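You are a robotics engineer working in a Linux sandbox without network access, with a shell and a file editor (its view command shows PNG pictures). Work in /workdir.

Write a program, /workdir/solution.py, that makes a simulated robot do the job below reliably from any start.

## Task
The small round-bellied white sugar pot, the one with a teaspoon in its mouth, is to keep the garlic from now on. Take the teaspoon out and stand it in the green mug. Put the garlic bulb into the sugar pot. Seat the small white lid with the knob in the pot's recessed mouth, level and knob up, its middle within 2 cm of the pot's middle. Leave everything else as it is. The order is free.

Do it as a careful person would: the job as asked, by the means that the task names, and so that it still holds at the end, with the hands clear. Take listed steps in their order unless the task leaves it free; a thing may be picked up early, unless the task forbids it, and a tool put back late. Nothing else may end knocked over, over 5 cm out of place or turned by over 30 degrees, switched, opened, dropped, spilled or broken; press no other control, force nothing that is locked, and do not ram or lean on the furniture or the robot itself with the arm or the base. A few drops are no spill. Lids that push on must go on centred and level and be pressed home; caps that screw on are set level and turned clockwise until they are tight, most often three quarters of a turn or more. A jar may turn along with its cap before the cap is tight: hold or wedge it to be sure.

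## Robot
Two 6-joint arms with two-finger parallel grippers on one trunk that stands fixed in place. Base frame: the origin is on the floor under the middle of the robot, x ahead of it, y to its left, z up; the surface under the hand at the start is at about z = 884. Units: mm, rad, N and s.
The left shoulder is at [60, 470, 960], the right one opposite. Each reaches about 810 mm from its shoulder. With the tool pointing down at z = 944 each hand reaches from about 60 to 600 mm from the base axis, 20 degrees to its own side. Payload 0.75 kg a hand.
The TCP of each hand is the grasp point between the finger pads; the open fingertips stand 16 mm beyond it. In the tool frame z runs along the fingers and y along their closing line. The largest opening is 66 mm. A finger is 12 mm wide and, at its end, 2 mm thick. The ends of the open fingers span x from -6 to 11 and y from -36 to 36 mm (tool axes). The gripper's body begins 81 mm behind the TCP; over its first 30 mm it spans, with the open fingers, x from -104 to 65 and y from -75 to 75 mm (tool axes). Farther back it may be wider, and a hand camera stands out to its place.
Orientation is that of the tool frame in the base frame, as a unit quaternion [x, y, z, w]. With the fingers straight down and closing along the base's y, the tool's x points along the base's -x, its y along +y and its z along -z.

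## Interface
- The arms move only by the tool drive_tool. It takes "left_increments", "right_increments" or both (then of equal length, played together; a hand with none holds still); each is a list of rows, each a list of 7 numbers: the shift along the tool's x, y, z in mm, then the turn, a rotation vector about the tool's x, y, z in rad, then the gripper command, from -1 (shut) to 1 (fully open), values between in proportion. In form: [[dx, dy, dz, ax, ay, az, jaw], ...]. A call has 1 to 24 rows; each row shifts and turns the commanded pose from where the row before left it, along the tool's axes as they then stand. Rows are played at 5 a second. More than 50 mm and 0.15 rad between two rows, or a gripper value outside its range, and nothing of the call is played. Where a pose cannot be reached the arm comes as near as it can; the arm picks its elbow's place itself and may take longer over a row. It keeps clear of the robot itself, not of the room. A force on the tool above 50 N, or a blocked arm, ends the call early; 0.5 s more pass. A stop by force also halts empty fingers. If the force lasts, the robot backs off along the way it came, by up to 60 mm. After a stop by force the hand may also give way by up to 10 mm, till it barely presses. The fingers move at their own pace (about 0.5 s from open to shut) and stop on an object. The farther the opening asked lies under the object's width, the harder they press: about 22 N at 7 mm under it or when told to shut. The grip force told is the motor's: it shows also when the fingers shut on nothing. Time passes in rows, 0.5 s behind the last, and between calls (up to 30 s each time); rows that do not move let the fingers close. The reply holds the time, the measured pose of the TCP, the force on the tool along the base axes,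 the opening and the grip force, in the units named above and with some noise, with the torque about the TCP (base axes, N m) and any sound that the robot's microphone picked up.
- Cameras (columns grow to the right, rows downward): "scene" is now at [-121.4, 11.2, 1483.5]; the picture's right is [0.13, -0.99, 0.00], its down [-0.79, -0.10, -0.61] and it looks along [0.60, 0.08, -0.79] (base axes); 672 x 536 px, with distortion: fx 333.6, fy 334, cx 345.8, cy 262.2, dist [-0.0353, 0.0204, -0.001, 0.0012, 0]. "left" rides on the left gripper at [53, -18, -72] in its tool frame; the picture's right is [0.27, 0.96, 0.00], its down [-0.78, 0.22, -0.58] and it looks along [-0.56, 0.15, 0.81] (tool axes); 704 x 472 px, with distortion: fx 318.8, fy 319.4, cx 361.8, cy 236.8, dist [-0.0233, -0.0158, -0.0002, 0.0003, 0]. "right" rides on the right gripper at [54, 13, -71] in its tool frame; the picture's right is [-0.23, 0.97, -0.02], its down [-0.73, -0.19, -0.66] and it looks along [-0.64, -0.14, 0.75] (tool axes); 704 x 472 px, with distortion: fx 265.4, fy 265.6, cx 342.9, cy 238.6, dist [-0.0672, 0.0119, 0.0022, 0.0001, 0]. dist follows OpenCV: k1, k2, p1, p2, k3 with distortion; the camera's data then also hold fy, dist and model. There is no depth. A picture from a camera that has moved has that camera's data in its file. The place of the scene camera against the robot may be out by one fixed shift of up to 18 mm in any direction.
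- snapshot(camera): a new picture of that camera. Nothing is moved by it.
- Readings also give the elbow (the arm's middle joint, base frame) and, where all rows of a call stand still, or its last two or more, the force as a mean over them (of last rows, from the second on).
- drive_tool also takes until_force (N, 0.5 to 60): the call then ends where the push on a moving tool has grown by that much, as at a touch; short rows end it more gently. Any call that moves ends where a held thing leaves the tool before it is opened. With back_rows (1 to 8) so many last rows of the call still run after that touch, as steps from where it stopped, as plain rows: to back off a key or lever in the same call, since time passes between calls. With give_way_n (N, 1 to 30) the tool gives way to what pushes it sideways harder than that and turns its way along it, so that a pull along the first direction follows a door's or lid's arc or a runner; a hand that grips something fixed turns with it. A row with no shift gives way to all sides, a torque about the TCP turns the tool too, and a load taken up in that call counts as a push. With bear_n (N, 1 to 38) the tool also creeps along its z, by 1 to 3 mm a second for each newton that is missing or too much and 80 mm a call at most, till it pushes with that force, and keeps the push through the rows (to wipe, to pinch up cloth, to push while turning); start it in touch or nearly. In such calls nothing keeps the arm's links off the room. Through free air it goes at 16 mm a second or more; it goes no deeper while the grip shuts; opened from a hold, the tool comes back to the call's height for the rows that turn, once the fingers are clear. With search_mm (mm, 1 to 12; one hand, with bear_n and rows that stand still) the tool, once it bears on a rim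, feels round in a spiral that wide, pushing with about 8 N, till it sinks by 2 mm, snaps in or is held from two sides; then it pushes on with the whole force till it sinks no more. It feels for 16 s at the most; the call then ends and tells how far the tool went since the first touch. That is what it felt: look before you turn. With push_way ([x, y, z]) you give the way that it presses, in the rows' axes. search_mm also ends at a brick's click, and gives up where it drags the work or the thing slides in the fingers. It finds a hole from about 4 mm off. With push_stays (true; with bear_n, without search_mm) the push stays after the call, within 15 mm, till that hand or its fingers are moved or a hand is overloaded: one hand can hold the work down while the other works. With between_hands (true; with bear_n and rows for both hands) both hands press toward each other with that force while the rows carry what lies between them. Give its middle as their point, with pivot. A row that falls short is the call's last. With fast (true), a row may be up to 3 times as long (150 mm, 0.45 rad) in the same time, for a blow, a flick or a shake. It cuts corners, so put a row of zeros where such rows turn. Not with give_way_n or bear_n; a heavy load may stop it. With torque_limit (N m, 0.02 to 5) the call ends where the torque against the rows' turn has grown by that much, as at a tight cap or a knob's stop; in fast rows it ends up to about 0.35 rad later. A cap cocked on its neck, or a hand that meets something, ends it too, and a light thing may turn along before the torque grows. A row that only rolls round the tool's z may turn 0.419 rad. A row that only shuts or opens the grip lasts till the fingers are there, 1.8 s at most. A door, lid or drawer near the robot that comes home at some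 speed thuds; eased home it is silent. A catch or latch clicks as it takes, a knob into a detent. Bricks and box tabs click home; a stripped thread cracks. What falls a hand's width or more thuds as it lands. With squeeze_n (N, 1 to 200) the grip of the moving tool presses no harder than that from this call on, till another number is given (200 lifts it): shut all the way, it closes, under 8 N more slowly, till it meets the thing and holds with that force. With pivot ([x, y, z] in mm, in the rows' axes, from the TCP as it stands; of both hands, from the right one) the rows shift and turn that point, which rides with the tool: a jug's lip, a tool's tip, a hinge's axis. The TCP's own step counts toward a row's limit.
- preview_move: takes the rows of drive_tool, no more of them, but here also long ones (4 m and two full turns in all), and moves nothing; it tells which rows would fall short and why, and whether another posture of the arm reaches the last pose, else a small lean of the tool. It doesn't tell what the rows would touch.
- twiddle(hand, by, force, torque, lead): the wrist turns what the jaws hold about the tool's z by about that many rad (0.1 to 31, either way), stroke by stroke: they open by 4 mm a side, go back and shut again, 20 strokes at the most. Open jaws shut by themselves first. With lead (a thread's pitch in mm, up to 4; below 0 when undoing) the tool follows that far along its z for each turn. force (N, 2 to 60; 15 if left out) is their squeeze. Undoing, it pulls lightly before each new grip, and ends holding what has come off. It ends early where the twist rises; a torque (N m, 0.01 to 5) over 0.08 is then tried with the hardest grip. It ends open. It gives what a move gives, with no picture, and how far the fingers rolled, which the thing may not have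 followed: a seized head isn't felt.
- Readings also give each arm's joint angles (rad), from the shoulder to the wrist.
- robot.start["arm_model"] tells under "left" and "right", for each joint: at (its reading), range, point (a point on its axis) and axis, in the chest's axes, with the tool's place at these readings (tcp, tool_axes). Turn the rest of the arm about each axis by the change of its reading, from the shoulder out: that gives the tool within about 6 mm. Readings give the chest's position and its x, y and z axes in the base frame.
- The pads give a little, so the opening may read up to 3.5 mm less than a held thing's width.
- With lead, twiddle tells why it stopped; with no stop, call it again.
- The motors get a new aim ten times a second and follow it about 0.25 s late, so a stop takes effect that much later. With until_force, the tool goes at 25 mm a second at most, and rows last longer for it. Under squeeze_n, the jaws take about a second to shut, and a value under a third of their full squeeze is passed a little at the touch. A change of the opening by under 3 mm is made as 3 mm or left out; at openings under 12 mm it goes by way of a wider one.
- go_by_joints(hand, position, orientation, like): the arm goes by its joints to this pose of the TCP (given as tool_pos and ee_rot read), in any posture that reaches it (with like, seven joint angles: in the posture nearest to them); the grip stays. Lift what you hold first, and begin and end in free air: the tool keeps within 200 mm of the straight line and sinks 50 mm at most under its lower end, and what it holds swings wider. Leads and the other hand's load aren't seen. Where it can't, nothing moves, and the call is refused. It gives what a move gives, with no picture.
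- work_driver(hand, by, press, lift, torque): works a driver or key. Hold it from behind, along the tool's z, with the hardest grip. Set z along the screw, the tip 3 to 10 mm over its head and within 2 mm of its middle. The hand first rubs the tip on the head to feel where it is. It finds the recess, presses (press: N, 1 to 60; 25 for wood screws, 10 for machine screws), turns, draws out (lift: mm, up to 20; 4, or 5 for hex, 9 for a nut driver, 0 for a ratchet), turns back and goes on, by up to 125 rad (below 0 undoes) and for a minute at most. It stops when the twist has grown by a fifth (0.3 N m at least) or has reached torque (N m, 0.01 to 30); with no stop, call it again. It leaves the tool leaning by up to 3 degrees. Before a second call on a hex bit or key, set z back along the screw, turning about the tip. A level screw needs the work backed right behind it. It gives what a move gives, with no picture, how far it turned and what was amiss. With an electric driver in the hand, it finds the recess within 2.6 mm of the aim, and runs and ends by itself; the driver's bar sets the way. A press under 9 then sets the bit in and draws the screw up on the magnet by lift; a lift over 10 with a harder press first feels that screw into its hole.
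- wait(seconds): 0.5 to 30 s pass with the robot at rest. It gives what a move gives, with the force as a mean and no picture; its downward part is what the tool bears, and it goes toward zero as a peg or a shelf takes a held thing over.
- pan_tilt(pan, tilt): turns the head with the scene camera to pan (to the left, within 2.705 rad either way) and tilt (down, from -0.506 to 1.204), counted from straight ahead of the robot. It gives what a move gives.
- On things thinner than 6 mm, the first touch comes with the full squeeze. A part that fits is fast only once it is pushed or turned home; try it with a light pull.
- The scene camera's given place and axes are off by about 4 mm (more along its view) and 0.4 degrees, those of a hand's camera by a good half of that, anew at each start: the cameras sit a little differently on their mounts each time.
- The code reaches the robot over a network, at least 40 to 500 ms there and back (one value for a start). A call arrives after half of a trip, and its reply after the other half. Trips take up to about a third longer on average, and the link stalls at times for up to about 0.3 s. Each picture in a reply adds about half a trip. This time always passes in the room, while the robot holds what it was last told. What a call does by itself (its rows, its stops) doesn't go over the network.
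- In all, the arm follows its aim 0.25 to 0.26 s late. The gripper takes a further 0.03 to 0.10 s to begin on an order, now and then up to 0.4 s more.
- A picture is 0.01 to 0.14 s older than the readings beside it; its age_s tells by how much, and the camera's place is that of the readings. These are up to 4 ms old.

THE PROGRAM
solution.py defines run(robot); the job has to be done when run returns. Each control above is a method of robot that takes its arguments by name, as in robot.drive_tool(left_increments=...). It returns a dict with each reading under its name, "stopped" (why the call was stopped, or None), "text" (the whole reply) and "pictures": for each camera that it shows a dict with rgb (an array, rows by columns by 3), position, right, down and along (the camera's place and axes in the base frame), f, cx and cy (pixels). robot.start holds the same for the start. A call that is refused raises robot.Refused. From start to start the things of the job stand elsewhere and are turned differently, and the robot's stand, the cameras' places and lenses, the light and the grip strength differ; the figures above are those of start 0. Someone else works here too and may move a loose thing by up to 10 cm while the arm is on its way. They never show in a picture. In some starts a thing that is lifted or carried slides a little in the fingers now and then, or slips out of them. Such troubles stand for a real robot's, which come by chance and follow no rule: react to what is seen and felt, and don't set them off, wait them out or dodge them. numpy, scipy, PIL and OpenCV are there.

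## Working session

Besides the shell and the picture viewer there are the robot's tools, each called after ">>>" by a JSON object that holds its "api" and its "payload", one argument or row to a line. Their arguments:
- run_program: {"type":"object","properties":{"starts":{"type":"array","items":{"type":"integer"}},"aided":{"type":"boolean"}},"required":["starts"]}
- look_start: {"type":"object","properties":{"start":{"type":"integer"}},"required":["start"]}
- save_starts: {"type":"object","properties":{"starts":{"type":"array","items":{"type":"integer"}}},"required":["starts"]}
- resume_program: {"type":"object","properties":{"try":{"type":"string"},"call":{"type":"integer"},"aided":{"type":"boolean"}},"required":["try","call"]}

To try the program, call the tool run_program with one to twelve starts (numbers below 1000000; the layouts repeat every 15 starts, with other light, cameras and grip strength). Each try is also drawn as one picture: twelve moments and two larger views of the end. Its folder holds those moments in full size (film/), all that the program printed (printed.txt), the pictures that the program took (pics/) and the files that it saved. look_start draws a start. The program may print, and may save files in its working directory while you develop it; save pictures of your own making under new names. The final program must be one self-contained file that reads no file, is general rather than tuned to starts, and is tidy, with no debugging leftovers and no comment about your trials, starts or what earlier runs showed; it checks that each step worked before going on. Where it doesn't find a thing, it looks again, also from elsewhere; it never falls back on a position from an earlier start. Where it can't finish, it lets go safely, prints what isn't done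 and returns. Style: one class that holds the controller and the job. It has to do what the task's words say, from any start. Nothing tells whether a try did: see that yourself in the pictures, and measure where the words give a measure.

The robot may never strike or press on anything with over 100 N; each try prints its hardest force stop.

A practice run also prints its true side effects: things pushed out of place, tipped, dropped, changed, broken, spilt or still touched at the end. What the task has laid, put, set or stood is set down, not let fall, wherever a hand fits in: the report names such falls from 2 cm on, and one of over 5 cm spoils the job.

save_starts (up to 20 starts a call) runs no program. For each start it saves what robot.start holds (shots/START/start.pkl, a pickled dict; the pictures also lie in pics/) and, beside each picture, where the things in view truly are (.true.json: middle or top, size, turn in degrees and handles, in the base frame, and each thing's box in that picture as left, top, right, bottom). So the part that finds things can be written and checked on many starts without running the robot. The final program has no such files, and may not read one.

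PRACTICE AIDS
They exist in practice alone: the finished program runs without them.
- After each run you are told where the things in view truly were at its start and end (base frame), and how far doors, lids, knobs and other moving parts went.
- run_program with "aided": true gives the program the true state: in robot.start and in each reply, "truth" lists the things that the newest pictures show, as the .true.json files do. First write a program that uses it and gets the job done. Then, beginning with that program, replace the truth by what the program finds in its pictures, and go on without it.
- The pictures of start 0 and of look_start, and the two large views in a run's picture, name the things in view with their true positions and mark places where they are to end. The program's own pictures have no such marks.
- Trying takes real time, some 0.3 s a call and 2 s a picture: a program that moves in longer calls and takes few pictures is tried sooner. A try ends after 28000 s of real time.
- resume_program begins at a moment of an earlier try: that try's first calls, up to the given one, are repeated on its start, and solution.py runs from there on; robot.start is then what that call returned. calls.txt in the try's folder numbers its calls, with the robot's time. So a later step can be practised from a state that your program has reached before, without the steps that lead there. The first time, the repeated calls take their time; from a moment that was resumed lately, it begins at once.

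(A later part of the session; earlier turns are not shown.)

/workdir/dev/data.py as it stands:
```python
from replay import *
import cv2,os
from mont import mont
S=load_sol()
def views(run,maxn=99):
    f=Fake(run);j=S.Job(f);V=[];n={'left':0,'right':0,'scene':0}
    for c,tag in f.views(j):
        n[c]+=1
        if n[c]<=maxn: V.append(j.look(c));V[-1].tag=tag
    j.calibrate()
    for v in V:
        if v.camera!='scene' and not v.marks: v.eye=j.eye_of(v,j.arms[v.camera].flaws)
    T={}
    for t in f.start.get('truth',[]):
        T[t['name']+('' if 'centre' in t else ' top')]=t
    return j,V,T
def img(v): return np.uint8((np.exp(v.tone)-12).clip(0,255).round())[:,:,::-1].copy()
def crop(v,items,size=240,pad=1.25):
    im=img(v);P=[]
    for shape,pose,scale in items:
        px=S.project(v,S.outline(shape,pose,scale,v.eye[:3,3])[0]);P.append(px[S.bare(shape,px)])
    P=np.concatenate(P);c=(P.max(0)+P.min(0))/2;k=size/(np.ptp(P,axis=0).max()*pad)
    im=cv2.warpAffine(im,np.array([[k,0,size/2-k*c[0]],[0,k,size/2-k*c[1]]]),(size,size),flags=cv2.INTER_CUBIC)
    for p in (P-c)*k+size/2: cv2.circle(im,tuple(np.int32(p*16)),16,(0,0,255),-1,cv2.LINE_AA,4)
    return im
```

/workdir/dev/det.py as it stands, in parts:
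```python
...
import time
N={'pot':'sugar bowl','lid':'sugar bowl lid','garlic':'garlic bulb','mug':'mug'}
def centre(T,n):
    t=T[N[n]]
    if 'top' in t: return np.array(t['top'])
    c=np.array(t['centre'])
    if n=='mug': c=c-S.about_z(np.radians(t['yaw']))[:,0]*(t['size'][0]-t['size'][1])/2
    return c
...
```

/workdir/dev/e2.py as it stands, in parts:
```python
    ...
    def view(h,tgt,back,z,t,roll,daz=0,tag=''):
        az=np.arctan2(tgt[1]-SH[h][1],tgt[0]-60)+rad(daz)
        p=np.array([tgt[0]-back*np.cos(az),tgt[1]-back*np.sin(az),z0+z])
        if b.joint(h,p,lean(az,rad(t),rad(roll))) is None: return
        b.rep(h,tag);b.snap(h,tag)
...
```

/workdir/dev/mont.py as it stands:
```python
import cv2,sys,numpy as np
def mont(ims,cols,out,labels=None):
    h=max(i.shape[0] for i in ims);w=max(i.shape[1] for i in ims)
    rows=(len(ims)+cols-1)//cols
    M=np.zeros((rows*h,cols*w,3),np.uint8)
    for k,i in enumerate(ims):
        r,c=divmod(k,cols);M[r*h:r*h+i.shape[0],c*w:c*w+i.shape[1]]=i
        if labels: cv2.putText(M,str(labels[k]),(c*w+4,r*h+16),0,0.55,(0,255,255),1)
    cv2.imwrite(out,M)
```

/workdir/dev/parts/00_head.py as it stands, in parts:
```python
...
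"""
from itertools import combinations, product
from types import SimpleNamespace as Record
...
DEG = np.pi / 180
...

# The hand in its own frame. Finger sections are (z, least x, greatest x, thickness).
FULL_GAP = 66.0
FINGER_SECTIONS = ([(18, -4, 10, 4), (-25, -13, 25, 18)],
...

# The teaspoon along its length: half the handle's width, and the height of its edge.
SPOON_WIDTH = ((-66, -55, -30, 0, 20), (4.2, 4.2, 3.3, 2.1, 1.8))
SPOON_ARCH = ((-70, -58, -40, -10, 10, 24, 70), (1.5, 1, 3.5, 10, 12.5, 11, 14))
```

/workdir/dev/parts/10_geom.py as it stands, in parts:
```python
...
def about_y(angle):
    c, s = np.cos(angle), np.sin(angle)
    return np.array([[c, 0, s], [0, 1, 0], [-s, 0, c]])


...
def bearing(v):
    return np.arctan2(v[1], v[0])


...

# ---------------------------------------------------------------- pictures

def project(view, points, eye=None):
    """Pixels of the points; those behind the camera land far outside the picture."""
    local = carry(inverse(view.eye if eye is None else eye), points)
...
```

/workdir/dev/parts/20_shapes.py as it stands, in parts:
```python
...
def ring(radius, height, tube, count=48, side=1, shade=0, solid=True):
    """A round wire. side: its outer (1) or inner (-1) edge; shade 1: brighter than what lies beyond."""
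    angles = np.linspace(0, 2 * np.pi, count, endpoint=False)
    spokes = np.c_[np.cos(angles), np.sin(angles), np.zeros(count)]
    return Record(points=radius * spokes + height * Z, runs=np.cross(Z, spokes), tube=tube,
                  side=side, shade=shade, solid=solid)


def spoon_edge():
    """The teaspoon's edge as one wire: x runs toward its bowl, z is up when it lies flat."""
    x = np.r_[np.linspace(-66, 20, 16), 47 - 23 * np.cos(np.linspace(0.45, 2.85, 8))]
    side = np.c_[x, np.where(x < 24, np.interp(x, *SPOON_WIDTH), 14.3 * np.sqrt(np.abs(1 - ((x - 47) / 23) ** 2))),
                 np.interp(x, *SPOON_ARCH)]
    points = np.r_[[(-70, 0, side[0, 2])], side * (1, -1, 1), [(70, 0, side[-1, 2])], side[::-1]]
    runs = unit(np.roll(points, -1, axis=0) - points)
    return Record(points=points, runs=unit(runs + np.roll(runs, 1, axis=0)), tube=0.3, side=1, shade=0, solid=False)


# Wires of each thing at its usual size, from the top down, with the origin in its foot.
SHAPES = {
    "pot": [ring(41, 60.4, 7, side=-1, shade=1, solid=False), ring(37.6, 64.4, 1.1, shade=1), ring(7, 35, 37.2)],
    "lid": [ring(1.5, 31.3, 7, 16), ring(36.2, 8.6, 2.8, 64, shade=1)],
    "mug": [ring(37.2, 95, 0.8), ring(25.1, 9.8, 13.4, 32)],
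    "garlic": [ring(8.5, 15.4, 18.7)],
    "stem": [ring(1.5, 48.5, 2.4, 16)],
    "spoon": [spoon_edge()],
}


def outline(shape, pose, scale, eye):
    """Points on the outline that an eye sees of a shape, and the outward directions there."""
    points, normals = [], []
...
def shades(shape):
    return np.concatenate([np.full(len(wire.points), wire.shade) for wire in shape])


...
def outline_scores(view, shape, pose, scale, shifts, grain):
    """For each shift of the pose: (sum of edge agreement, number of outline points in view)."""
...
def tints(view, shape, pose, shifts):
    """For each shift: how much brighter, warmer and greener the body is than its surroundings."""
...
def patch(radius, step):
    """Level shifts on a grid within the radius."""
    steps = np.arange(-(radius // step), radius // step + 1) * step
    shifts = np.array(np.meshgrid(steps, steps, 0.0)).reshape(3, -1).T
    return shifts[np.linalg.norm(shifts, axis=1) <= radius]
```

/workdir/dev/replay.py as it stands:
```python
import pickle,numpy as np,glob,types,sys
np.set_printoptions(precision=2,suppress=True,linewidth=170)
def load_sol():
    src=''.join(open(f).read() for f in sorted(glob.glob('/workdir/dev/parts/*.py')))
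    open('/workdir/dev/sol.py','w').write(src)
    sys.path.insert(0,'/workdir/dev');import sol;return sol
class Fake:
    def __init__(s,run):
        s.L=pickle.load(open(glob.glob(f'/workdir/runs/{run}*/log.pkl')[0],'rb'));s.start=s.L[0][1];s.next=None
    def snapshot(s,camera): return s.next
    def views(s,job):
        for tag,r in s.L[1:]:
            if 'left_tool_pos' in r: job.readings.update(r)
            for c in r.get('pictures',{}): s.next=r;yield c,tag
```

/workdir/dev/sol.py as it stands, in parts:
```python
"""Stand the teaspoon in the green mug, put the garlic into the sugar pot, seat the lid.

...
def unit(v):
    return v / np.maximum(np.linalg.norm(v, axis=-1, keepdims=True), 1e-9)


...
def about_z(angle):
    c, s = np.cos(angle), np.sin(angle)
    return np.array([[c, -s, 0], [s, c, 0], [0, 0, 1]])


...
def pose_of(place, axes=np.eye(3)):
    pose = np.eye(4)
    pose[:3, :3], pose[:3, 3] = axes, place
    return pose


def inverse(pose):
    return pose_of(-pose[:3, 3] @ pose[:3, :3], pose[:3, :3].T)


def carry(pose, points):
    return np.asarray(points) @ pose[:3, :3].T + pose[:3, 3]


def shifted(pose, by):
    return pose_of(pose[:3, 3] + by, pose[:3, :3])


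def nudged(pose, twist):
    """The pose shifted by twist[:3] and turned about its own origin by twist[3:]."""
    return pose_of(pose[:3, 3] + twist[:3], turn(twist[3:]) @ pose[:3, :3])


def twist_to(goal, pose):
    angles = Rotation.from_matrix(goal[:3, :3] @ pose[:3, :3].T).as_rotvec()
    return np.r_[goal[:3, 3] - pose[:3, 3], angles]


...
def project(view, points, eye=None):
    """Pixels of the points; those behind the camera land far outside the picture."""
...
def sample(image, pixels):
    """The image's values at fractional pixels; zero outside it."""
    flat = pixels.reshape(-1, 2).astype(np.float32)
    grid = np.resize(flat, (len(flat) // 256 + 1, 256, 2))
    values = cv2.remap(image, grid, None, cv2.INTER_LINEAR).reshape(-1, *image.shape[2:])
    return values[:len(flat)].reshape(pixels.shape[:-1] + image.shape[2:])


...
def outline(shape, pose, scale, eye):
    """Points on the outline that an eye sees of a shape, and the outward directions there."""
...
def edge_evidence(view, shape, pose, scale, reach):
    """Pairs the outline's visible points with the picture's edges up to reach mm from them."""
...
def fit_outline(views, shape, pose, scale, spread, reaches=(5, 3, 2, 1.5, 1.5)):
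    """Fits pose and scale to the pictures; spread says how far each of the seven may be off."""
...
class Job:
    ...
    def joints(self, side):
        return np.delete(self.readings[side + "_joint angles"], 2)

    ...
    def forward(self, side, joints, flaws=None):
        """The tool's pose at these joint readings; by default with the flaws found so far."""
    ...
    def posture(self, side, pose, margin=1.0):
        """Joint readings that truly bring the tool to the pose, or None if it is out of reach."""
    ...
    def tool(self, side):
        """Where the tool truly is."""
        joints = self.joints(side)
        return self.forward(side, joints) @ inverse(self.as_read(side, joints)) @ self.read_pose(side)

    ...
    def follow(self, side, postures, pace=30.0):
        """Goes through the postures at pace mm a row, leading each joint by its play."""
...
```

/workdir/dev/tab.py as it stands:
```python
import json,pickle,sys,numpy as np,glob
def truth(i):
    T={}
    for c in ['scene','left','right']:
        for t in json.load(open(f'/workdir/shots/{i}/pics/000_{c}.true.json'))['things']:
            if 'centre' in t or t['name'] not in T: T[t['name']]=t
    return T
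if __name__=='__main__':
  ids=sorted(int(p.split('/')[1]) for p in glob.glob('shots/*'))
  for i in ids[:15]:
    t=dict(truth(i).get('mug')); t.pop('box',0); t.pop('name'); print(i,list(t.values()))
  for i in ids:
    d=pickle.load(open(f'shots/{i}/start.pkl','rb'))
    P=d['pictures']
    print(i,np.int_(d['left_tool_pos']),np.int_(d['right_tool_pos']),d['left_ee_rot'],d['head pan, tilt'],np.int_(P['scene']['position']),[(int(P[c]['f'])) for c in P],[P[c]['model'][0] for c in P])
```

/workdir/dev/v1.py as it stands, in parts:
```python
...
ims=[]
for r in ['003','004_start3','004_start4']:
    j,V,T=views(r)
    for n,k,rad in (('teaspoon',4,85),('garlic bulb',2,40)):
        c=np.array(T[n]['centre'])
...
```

View /workdir/dev/m0.png

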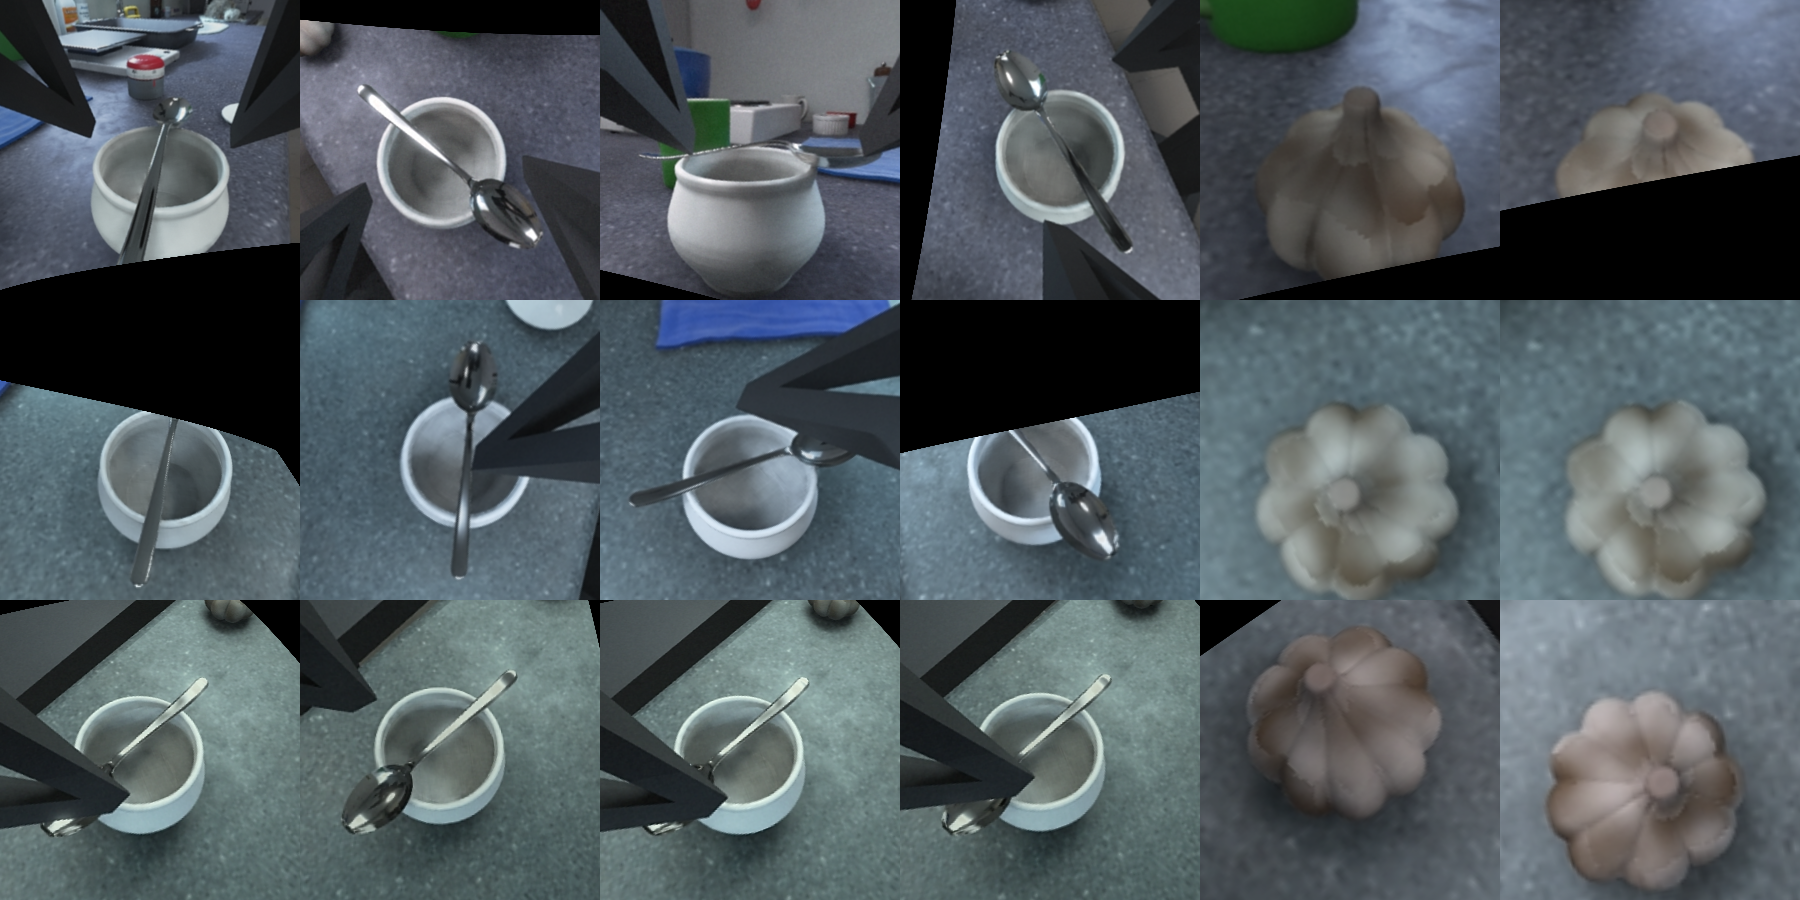

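```bash
cd /workdir/dev; cat > shp2.py <<'E'
from data import *
from scipy.optimize import least_squares
WX=(-67,-55,-35,-10,12,20);AX=(-70,-55,-35,-10,10,24,45,70)
def mk(p):
    W=p[:6];A=p[6:14];c,a,b,e,end=p[14:19]
    t=np.linspace(0.45,2.85,8)
    x=np.r_[np.linspace(-67,18,16),c-a*np.cos(t)]
    w=np.r_[np.interp(x[:16],WX,W),b*np.sin(t)*(1+e*np.cos(t))]
    side=np.c_[x,w,np.interp(x,AX,A)]
    points=np.r_[[(end,0,side[0,2])],side*(1,-1,1),[(c+a,0,side[-1,2])],side[::-1]]
    runs=S.unit(np.roll(points,-1,axis=0)-points)
    return [S.Record(points=points,runs=S.unit(runs+np.roll(runs,1,axis=0)),tube=0.6,side=1,shade=0,solid=False)]
p=np.array([3.6,3.8,3.2,2,1.4,1.4, 1.5,1,4,10,12.5,11,12.5,14, 47,23,13.8,0.1,-69.4]);p0=p.copy()
D=[(views(r,14 if s==1 else 99),s) for r,s in[('003',.975),('004_start3',1),('004_start4',1)]]
F=[];ims=[]
for (j,V,T),s in D:
    c=np.array(T['sugar bowl']['centre']);c[2]=j.worktop
    U=[v for v in V if v.camera!='scene' and np.linalg.norm(v.eye[:3,3]-c)<330]
    pot=S.fit_outline(U,S.SHAPES['pot'],S.pose_of(c),s,np.array([10,10,.5,1e-4,1e-4,1e-4,.02]),(10,8,5,3,2,2))
    print('pot',pot.pose[:3,3],pot.scale,T['sugar bowl'],T['teaspoon'])
    pose=S.pose_of(pot.pose[:3,3]+[0,0,62.5*s],S.about_z(np.radians(T['teaspoon']['yaw'])))
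    f=S.fit_outline(U,mk(p),pose,s,np.array([3,3,2,.05,.05,.05,1e-4]));print(S.twist_to(f.pose,pose)*[1,1,1,57,57,57],f.match)
    F.append([U,pose,s,np.zeros(6)])
for it in range(8):
    E=[]
    for k,(U,pose,s,tw) in enumerate(F):
        P=pose@S.nudged(np.eye(4),tw)
        for v in U:
            e=S.edge_evidence(v,mk(p),P,s,2.5 if it<3 else 1.5)
            if e:
                allp=S.carry(S.inverse(P),S.outline(mk(p),P,s,v.eye[:3,3])[0])/s
                e.ix=np.linalg.norm(allp[None]-e.local[:,None],axis=2).argmin(1);E.append((k,e))
    def res(x):
        sh=mk(x[18:]);return np.concatenate([np.sum((S.project(e.view,S.outline(sh,F[k][1]@S.nudged(np.eye(4),x[6*k:6*k+6]),F[k][2],e.view.eye[:3,3])[0][e.ix])-e.edges)*e.outward,1)/e.noise*e.trust for k,e in E]+[(x[18:]-p0)*1.,x[:18]*np.tile([2,1,3,100,200,10],3)])
    r=least_squares(res,np.r_[np.concatenate([f[3] for f in F]),p],loss='cauchy',max_nfev=6);p=r.x[18:]
    for k in range(3): F[k][3]=r.x[6*k:6*k+6]
print(p)
for U,pose,s,tw in F:
    f=S.fit_outline(U,mk(p),pose,s,np.array([3,3,2,.1,.05,.05,1e-2]));print(tw*[1,1,1,57,57,57],f.match,f.scale)
E.sort(key=lambda ke:np.linalg.norm(ke[1].view.eye[:3,3]-F[ke[0]][1][:3,3]))
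ims+=[crop(e.view,[(mk(p),F[k][1]@S.nudged(np.eye(4),F[k][3]),F[k][2])],400,1.1) for k,e in E[:16:2]]
mont(ims,4,'m0.png')
E
time python shp2.py
```

```text
pot [383.64  25.91 885.13] 0.9793084565510831 {'name': 'sugar bowl', 'centre': [390.0, 26.0, 916.0], 'size': [87.0, 87.0, 63.0], 'yaw': -73.0, 'tilt': 0, 'foot_top_z': [884.0, 947.0]} {'name': 'teaspoon', 'centre': [390.0, 27.0, 953.0], 'size': [136.0, 28.0, 14.0], 'yaw': -73.0, 'tilt': 1, 'foot_top_z': [945.0, 961.0], 'handles': [[385.0, 45.0, 952.0]]}
[-1.16  0.32 -0.15 -0.45  5.69 -0.23] 0.732778951671419
pot [483.97 -80.27 919.44] 0.9984584248130813 {'name': 'sugar bowl', 'centre': [485.0, -78.0, 950.0], 'size': [89.0, 89.0, 65.0], 'yaw': -76.0, 'tilt': 0, 'foot_top_z': [917.0, 982.0]} {'name': 'teaspoon', 'centre': [485.0, -78.0, 988.0], 'size': [140.0, 29.0, 14.0], 'yaw': -76.0, 'tilt': 1, 'foot_top_z': [979.0, 996.0], 'handles': [[481.0, -59.0, 987.0]]}
[-1.35  0.82 -0.41 -0.65  8.05 -0.42] 0.7591988106752418
pot [387.99 -28.66 910.19] 0.9967608520840384 {'name': 'sugar bowl', 'centre': [386.0, -27.0, 940.0], 'size': [89.0, 89.0, 65.0], 'yaw': -92.0, 'tilt': 0, 'foot_top_z': [908.0, 973.0]} {'name': 'teaspoon', 'centre': [386.0, -27.0, 978.0], 'size': [140.0, 29.0, 14.0], 'yaw': -92.0, 'tilt': 1, 'foot_top_z': [970.0, 987.0], 'handles': [[386.0, -8.0, 978.0]]}
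[-0.48  1.51 -1.15  0.82  3.82 -0.86] 0.7952278732269854
[  3.04   3.54   2.98   1.33   0.6    1.48   2.76   0.86   4.4   10.38  14.42  12.57  10.6   11.99  45.28  21.2   13.34   0.09 -69.42]
[ 1.52 -0.75  0.69 -3.36  0.12 -0.06] 0.8034504487261039 0.9739052303455226
[ 1.37 -0.6   0.07 -4.57 -0.05 -0.49] 0.8644226589718352 0.9974038569079732
[ 1.6  -0.38 -0.07 -1.92  0.09 -0.53] 0.905613556019028 1.001379029833839
real	0m28.315s
user	0m39.237s
sys	0m1.800s
```

View /workdir/dev/m0.png

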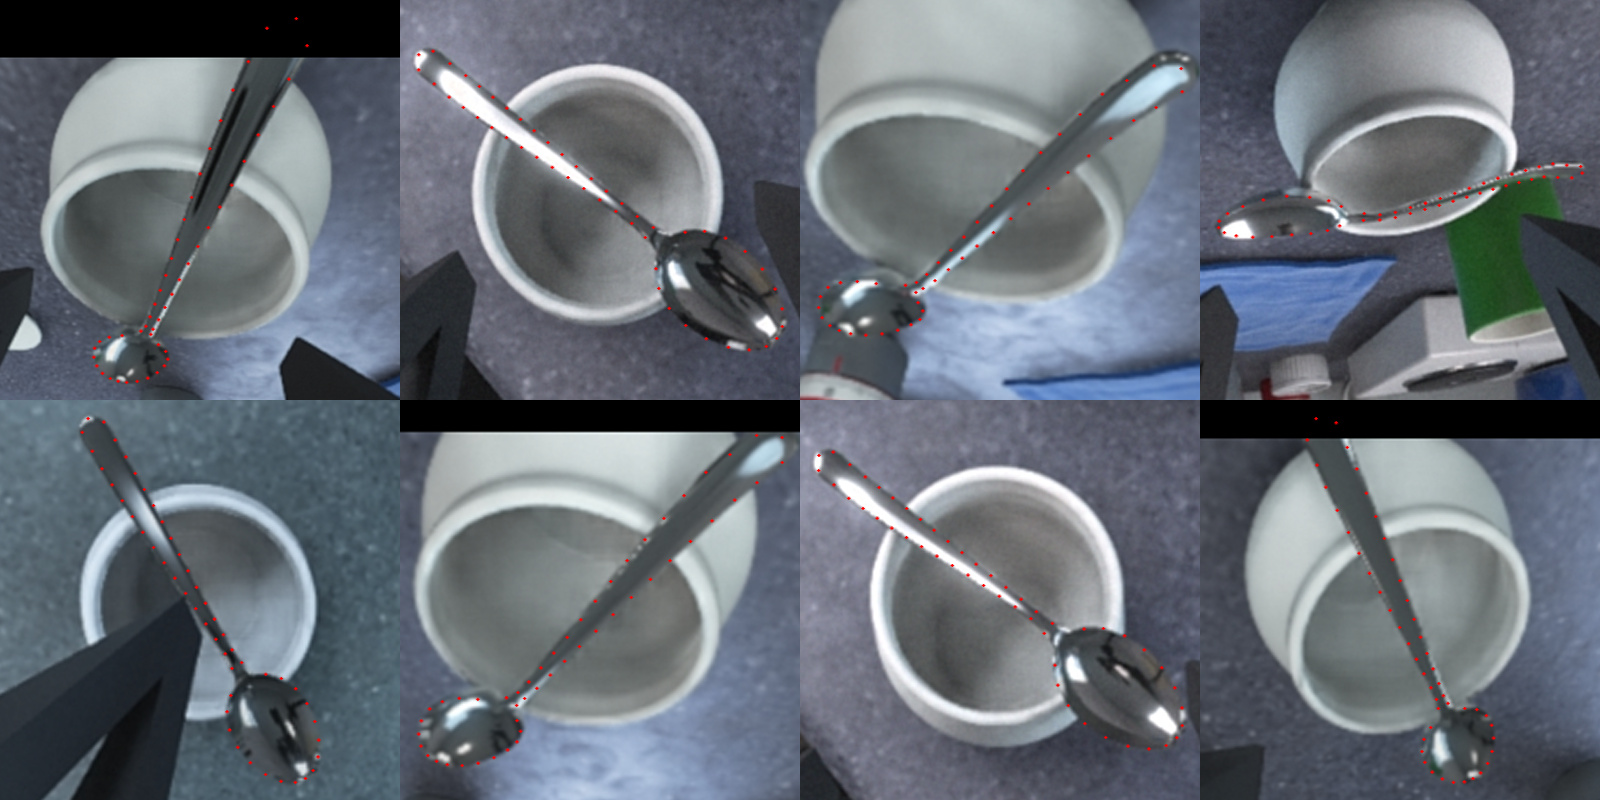

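```bash
cd /workdir/dev; python - <<'E'
import re
p='parts/00_head.py';s=open(p).read()
s=s[:s.index('SPOON_WIDTH')]+'''SPOON_WIDTH = ((-66, -54, -34, -8, 13, 21), (3.0, 3.5, 3.0, 1.4, 0.7, 1.4))
SPOON_ARCH = ((-69, -54, -34, -8, 11, 25, 47, 70), (2.5, 1.0, 4.4, 10.4, 14.2, 12.6, 10.6, 12.0))
'''
open(p,'w').write(s)
p='parts/20_shapes.py';s=open(p).read()
a=s.index('    x = np.r_[np.linspace(-66');b=s.index('# Wires of each')
s=s[:a]+'''    handle, angles = np.linspace(-65.5, 19.5, 16), np.linspace(0.45, 2.85, 8)
    x = np.r_[handle, 46.8 - 21.3 * np.cos(angles)]
    width = np.r_[np.interp(handle, *SPOON_WIDTH), np.sin(angles) * (13.3 + 1.2 * np.cos(angles))]
    side = np.c_[x, width, np.interp(x, *SPOON_ARCH)]
    points = np.r_[[(-68.2, 0, side[0, 2])], side * (1, -1, 1), [(68.2, 0, side[-1, 2])], side[::-1]]
    runs = unit(np.roll(points, -1, axis=0) - points)
    return Record(points=points, runs=unit(runs + np.roll(runs, 1, axis=0)), tube=0.6, side=1, shade=0, solid=False)


'''+s[b:]
open(p,'w').write(s)
E
cat > stem.py <<'E'
from data import *
import time
ims=[]
for r,s in[('003',.975),('004_start3',1),('004_start4',1)]:
    j,V,T=views(r)
    c=np.array(T['garlic bulb']['centre']);c[2]=j.worktop
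    U=[v for v in V if v.camera!='scene' and np.linalg.norm(v.eye[:3,3]-c)<300 and S.sample(v.free,S.project(v,c[None]+[0,0,50]))[0]>.9]
    U.sort(key=lambda v:np.linalg.norm(v.eye[:3,3]-c))
    g=S.fit_outline(U,S.SHAPES['garlic'],S.pose_of(c),s,np.array([10,10,.1,1e-4,1e-4,1e-4,.02]),(10,8,5,3,3))
    print(len(U),g.pose[:3,3],g.scale,g.match,T['garlic bulb'])
    sh=np.concatenate([S.patch(9,1)+[0,0,z] for z in np.arange(-3,3.1,1)])
    for W in (U,U[:3],U[1::2],U[::2]):
        t=time.time()
        a=np.sum([S.outline_scores(v,S.SHAPES['stem'],g.pose,s,sh,1.0) for v in W],axis=0);sc=a[0]/a[1]
        b=sc.argmax();far=np.linalg.norm((sh-sh[b])[:,:2],axis=1)>3.5
        f=S.fit_outline(W,S.SHAPES['stem'],S.shifted(g.pose,sh[b]),s,np.array([2,2,1,1e-4,1e-4,1e-4,1e-4]),(1.5,1.2,1))
        print('  ',sh[b],round(sc[b],2),round(sc[far].max(),2),f.pose[:3,3]-g.pose[:3,3],round(f.match,2),round(time.time()-t,2))
        if W is U: ims+=[crop(v,[(S.SHAPES['garlic'],g.pose,g.scale),(S.SHAPES['stem'],f.pose,s)],300) for v in (U*3)[:6]]
mont(ims,6,'m0.png')
E
python stem.py
```

```text
8 [342.2  197.4  885.22] 0.9825166695888752 0.5715417209420693 {'name': 'garlic bulb', 'centre': [349.0, 197.0, 909.0], 'size': [54.0, 55.0, 50.0], 'yaw': -63.0, 'tilt': 0, 'foot_top_z': [884.0, 934.0]}
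   [-5.  3.  1.] 0.46 0.26 [-4.95  2.93  1.4 ] 0.68 0.12
   [-4.  4.  0.] 0.52 0.38 [-3.74  3.64 -0.13] 0.73 0.05
   [-5.  4.  1.] 0.45 0.31 [-4.86  3.2   1.41] 0.71 0.06
   [-5.  3.  1.] 0.49 0.27 [-5.09  2.82  0.46] 0.68 0.06
28 [482.01  84.89 920.63] 0.9734423234576879 0.7702559861438454 {'name': 'garlic bulb', 'centre': [493.0, 90.0, 943.0], 'size': [56.0, 56.0, 51.0], 'yaw': -43.0, 'tilt': 0, 'foot_top_z': [917.0, 968.0]}
   [-6.  2.  1.] 0.49 0.27 [-6.09  1.95  0.8 ] 0.87 0.38
   [-6.  2.  1.] 0.49 0.38 [-5.77  1.97  0.77] 0.89 0.04
   [-6.  2.  1.] 0.5 0.31 [-6.04  1.93  0.84] 0.86 0.19
   [-6.  2.  1.] 0.47 0.24 [-6.14  1.96  0.76] 0.88 0.2
16 [328.39 184.01 911.55] 0.9734448817246484 0.7277518517275465 {'name': 'garlic bulb', 'centre': [333.0, 193.0, 933.0], 'size': [56.0, 56.0, 51.0], 'yaw': 104.0, 'tilt': 0, 'foot_top_z': [908.0, 959.0]}
   [ 4. -5.  2.] 0.35 0.21 [ 3.69 -4.24  1.32] 0.82 0.26
   [ 3. -4. -3.] 0.48 0.28 [ 3.32 -4.04 -2.39] 0.85 0.05
   [ 3. -4.  0.] 0.37 0.23 [ 3.33 -4.09  0.11] 0.87 0.13
   [ 4. -4.  3.] 0.35 0.25 [ 3.72 -4.2   1.8 ] 0.78 0.13
```

View /workdir/dev/m0.png

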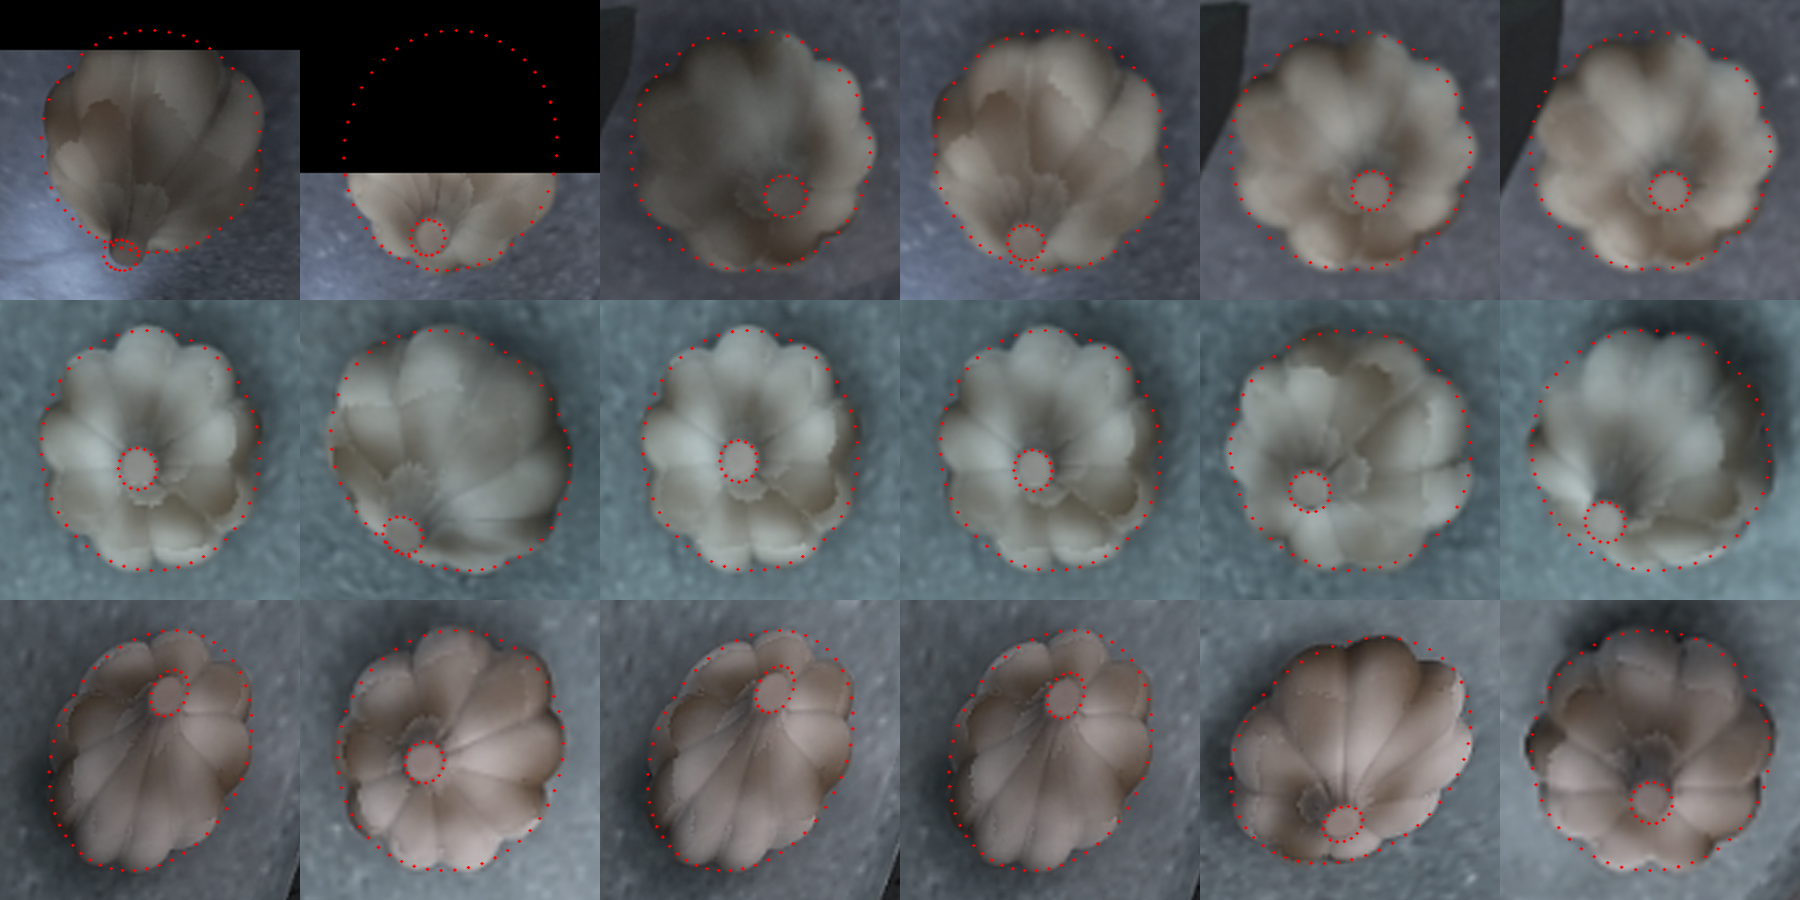

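```bash
cd /workdir/dev; df -h /workdir | tail -1; head -12 ../runs/004_start3/calls.txt; python - <<'E'
p='parts/20_shapes.py';s=open(p).read()
s=s.replace('"stem": [ring(1.5, 48.5, 2.4, 16)]','"stem": [ring(3, 50.4, 0.6, 16)]')
open(p,'w').write(s)
p='parts/00_head.py';s=open(p).read()
s=s.replace('''
# The teaspoon along''','''HAND_BOXES = (((-25, -75, -115), (25, 75, -81)), ((30, -32, -95), (72, 32, -54)),
              ((-104, -24, -150), (-40, 24, -93)), ((-40, -40, -230), (40, 40, -115)))

# Each standing thing as round walls to keep clear of: (inner radius, outer radius, height).
WALLS = {"pot": [(33, 39.5, 65.5), (38, 45, 50)], "mug": [(34.5, 39.5, 96)],
         "garlic": [(0, 29, 34), (0, 11, 52)], "lid": [(0, 39, 16), (0, 10, 38)]}
# How much brighter, warmer and greener than the worktop a thing may look: (least, most).
TINTS = {"mug": ((-1.5, -1.0, 0.22), (0.4, 1.5, 2.0)), "pot": ((0.1, -0.1, -0.14), (2.0, 0.45, 0.16)),
         "lid": ((0.07, -0.15, -0.18), (2.0, 0.55, 0.16)), "garlic": ((-0.4, 0.1, -0.12), (1.2, 0.7, 0.16))}

# The teaspoon along''')
open(p,'w').write(s)
p='parts/10_geom.py';s=open(p).read()
s=s.replace('''

# ---------------------------------------------------------------- pictures
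''','''

def apart(first, second):
    """The level distance between two poses."""
    return np.linalg.norm(first[:2, 3] - second[:2, 3])


def tilt_of(pose):
    return np.arccos(pose[2, 2].clip(-1, 1))


def leaning(azimuth, lean, roll=np.pi):
    """Tool axes that point down, leaning toward the azimuth; a roll of pi puts the camera on top."""
    return about_z(azimuth) @ about_y(np.pi - lean) @ about_z(roll)


def aimed(axes, point, place):
    """The pose with these axes that has a point of its own frame at the place."""
    return pose_of(place - axes @ point, axes)


@lru_cache
def hand_points(gap):
    """Points all over the hand, in the tool frame."""
    points = [(x, sign * (gap / 2 + y), 16 - back)
              for back in (*range(0, 48, 4), 52, 62, 75, 88) for sign in (-1, 1)
              for x in (-2 - 0.18 * back, np.interp(back, (0, 25, 60), (8.5, 14, 34)))
              for y in (0, min(2.5 + 0.42 * back, 28))]
    for low, high in HAND_BOXES:
        points += product(*(np.linspace(a, b, (b - a) // 25 + 2) for a, b in zip(low, high)))
    return np.array(points)


# ---------------------------------------------------------------- pictures
''')
open(p,'w').write(s)
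p='parts/00_head.py';s=open(p).read()
s=s.replace('from itertools','from functools import lru_cache\nfrom itertools')
open(p,'w').write(s)
E
cat > parts/40_plan.py <<'E'

    # ------------------------------------------------------------ planning

    def walls(self, ignore=()):
        """Rows of (x, y, inner radius, outer radius, top) for all that stands about."""
        rows = []
        for name, thing in self.things.items():
            if name in ignore or thing.holder:
                continue
            x, y, z = thing.pose[:3, 3]
            if name == "spoon":
                rows += [(*p[:2], 0, 4, p[2] + 1) for p in carry(thing.pose, SHAPES[name][0].points[::2])]
            elif tilt_of(thing.pose) > 12 * DEG:
                x, y, z = carry(thing.pose, 20 * Z)
                rows.append((x, y, 0, WALLS[name][0][1] + 3, z + 32))
            else:
                rows += [(x, y, inner, outer, z + top) for inner, outer, top in thing.scale * np.array(WALLS[name])]
            if name == "mug":
                rows += [(*carry(thing.pose, out * X)[:2], 0, 13, z + 86) for out in (50, 67)]
        return np.array(rows).reshape(-1, 5)

    def clearance(self, points, ignore=(), enough=60.0):
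        """The least distance of the points from the things and the worktop."""
        walls = self.walls(ignore)
        out = np.linalg.norm(points[:, None, :2] - walls[:, :2], axis=-1)
        beside, above = np.maximum(out - walls[:, 3], walls[:, 2] - out), points[:, 2:] - walls[:, 4]
        distance = np.hypot(beside.clip(0), above.clip(0)) + np.minimum(np.maximum(beside, above), 0)
        return min(distance.min(initial=enough), enough if "worktop" in ignore else points[:, 2].min() - self.worktop)

    def bulk(self, side):
        """Points of the hand and of what it holds, in the tool frame."""
        points = [hand_points(round(self.readings[side + "_finger_gap"]))]
        points += [carry(thing.hold, BULKS[name]) for name, thing in self.things.items() if thing.holder == side]
        return np.concatenate(points)

    def outward(self, side, place):
        return bearing(place - self.arms[side].shoulder)

    def travel(self, side, goal, pace=35.0):
        """Goes to a pose through free air, by way of raised postures if something is in between."""
        start, end, points = self.joints(side), self.posture(side, goal, 0.0), self.bulk(side)
        if end is None:
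            raise RuntimeError(f"the {side} arm cannot reach {goal[:3, 3].round()}")

        def room(postures):
            return min(self.clearance(carry(self.forward(side, q), points)) for q in postures)

        wanted = min(room([start, end]) - 1, 35)
        routes = []
        for first, last in sorted(product((0, 3, 6, 10, 15, 22), repeat=2), key=sum):
            route = [(q + lift * DEG * RAISE).clip(*(self.arms[side].limits + (0.02, -0.02)).T)
                     for q, lift in ((start, 0), (start, first), (end, last), (end, 0))]
            legs = [np.linspace(a, b, int(np.abs(b - a) @ SWEEP / 15) + 2) for a, b in zip(route, route[1:])]
            routes.append((room(np.concatenate(legs)), route[1:]))
            if routes[-1][0] >= wanted:
                break
        self.follow(side, max(routes, key=lambda route: route[0])[1], pace)

    def park(self, side):
        shoulder = self.arms[side].shoulder
        place = np.array([shoulder[0] + 240, shoulder[1], self.worktop + 270])
        if np.linalg.norm(self.tool(side)[:3, 3] - place) > 30:
            self.travel(side, pose_of(place, leaning(0, 10 * DEG, 0)), 45)

    def vantage(self, side, place, roll, swing=0, lean=30, distance=90):
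        """Brings the hand to where its camera faces the place, as nearly as asked (angles in degrees)."""
        points = self.bulk(side)
        changes = product((0, 8, 16, 24, 32, -10, -20), (0, -12, 12, -25, 25), (0, 20, 45, 80, 130, 200))
        for more_lean, more_swing, farther in sorted(changes, key=lambda c: abs(c[0]) + abs(c[1]) + c[2] / 3):
            axes = leaning(self.outward(side, place) + (swing + more_swing) * DEG, (lean + more_lean) * DEG, roll * DEG)
            pose = aimed(axes, (25 - 0.36 * (distance + farther), 0, distance + farther), place)
            if self.posture(side, pose) is not None and self.clearance(carry(pose, points)) > 38 \
                    and carry(pose, points)[:, 2].min() > self.worktop + 85:
                return self.travel(side, pose)
        raise RuntimeError(f"the {side} hand has no view of {place.round()}")
E
python - <<'E'
p='/workdir/dev/parts/00_head.py';s=open(p).read()
s=s.replace('''
# The hand in its own''','''RAISE = np.array([0, -1, 0, 0, 0, 0])
SWEEP = np.array([600, 600, 450, 200, 250, 110])

# The hand in its own''')
open(p,'w').write(s)
p='/workdir/dev/parts/20_shapes.py';s=open(p).read()
s=s.replace('''    "spoon": [spoon_edge()],
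}
''','''    "spoon": [spoon_edge()],
}
BULKS = {"spoon": SHAPES["spoon"][0].points,
         "lid": np.r_[ring(39, 7, 0, 20).points, ring(32, 0, 0, 20).points],
         "garlic": np.r_[ring(28, 14, 0, 16).points, ring(18, 0, 0, 12).points]}
''')
open(p,'w').write(s)
E
cat > hv.py <<'E'
# tints and scores in hand views
from data import *
N={'pot':'sugar bowl','lid':'sugar bowl lid','garlic':'garlic bulb','mug':'mug'}
from det import centre
from tab import truth
R={n:[] for n in N}
for r,s,i in[('003',.975,0),('004_start3',1,3),('004_start4',1,4)]:
    j,V,_=views(r,16);T=truth(i)
    for n in N:
        c=centre(T,n);c[2]=j.worktop;sh=S.SHAPES[n]
        U=[v for v in V if v.camera!='scene' and np.linalg.norm(v.eye[:3,3]-c)<350 and S.sample(v.free,S.project(v,c[None]+[0,0,30]))[0]>.9]
        g=S.fit_outline(U,sh,S.pose_of(c),s,np.array([10,10,.1,1e-4,1e-4,1e-4,.02]),(10,8,5,3,2))
        P=S.patch(120,4)+[2,2,0]
        for v in U:
            a,b=S.outline_scores(v,sh,g.pose,g.scale,P,3.0);k=len(S.shades(sh));sc=a/(0.7*b+.3*k)
            near=np.linalg.norm(P,axis=1)<6;far=np.linalg.norm(P,axis=1)>25
            t=S.tints(v,sh,g.pose,np.zeros((1,3)))[0]
            sp=np.array([5,5,.1,1e-4,1e-4,1e-4,1e-4])
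            f=S.fit_outline([v],sh,g.pose,g.scale,sp);f2=S.fit_outline([v],sh,S.shifted(g.pose,P[far][np.nanargmax(sc[far])]),g.scale,sp)
            fine=[np.divide(*S.outline_scores(v,sh,q.pose,g.scale,np.zeros((1,3)),1.5))[0] for q in (f,f2)]
            R[n].append(np.r_[sc[near].max(),np.nanmax(sc[far]),t,f.match,f2.match,fine,S.apart(f.pose,g.pose),f.points/k])
for n in N: print(n,len(R[n]));print(np.nanpercentile(R[n],[0,10,50,90,100],axis=0))
E
python hv.py 2>&1 | grep -v Warn
```

```text
/dev/vda        252G  2.2G   79G   3% /
1 0.8 s drive_tool
2 4.3 s drive_tool
3 5.6 s pan_tilt
4 5.8 s snapshot
5 9.4 s drive_tool
6 9.5 s snapshot
7 10.9 s drive_tool
8 11.1 s snapshot
9 16.7 s drive_tool
10 19.6 s drive_tool
11 19.8 s snapshot
12 23.7 s drive_tool
pot 63
[[ 0.18  0.13 -0.25  0.02 -0.07  0.58  0.16  0.53  0.06  0.    0.19]
 [ 0.49  0.16 -0.14  0.08 -0.05  0.74  0.28  0.6   0.1   0.05  0.57]
 [ 0.61  0.2   0.22  0.15 -0.03  0.81  0.34  0.68  0.15  0.16  0.83]
 [ 0.67  0.27  0.45  0.23  0.07  0.87  0.43  0.73  0.26  0.65  0.85]
 [ 0.72  0.37  0.67  0.25  0.08  0.89  0.64  0.76  0.59  2.35  0.85]]
lid 28
[[ 0.52  0.11 -4.41  0.11 -0.05  0.7   0.26  0.66  0.05  0.    0.34]
 [ 0.69  0.14  0.63  0.19 -0.05  0.84  0.29  0.79  0.07  0.03  0.65]
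 [ 0.83  0.2   0.72  0.22 -0.02  0.92  0.37  0.84  0.15  0.09  1.  ]
 [ 0.86  0.26  0.79  0.25  0.07  0.95  0.5   0.87  0.24  0.62  1.  ]
 [ 0.88  0.31  0.89  0.27  0.07  0.96  0.59  0.89  0.37  1.83  1.  ]]
garlic 39
[[ 0.6   0.26 -0.13  0.13 -0.05  0.66  0.    0.6   0.11  0.09  0.52]
 [ 0.62  0.31 -0.03  0.31 -0.04  0.75  0.37  0.62  0.21  0.22  0.77]
 [ 0.7   0.39  0.12  0.34 -0.03  0.85  0.47  0.68  0.31  0.45  1.  ]
 [ 0.76  0.52  0.25  0.41  0.04  0.92  0.64  0.73  0.51  1.05  1.  ]
 [ 0.78  0.59  0.36  0.45  0.04  0.95  0.77  0.76  0.91  1.54  1.  ]]
mug 33
[[ 0.36  0.24 -0.54 -0.23 -0.    0.63  0.28  0.42  0.16  0.01  0.25]
 [ 0.42  0.28 -0.45 -0.09  0.13  0.7   0.41  0.58  0.25  0.04  0.32]
 [ 0.55  0.33 -0.3   0.03  0.58  0.81  0.52  0.7   0.38  0.24  0.59]
 [ 0.71  0.5   0.36  0.25  0.84  0.89  0.65  0.78  0.66  1.71  1.  ]
 [ 0.81  0.75  1.88  0.3   0.9   0.99  0.87  0.8   0.89  3.38  1.  ]]
```

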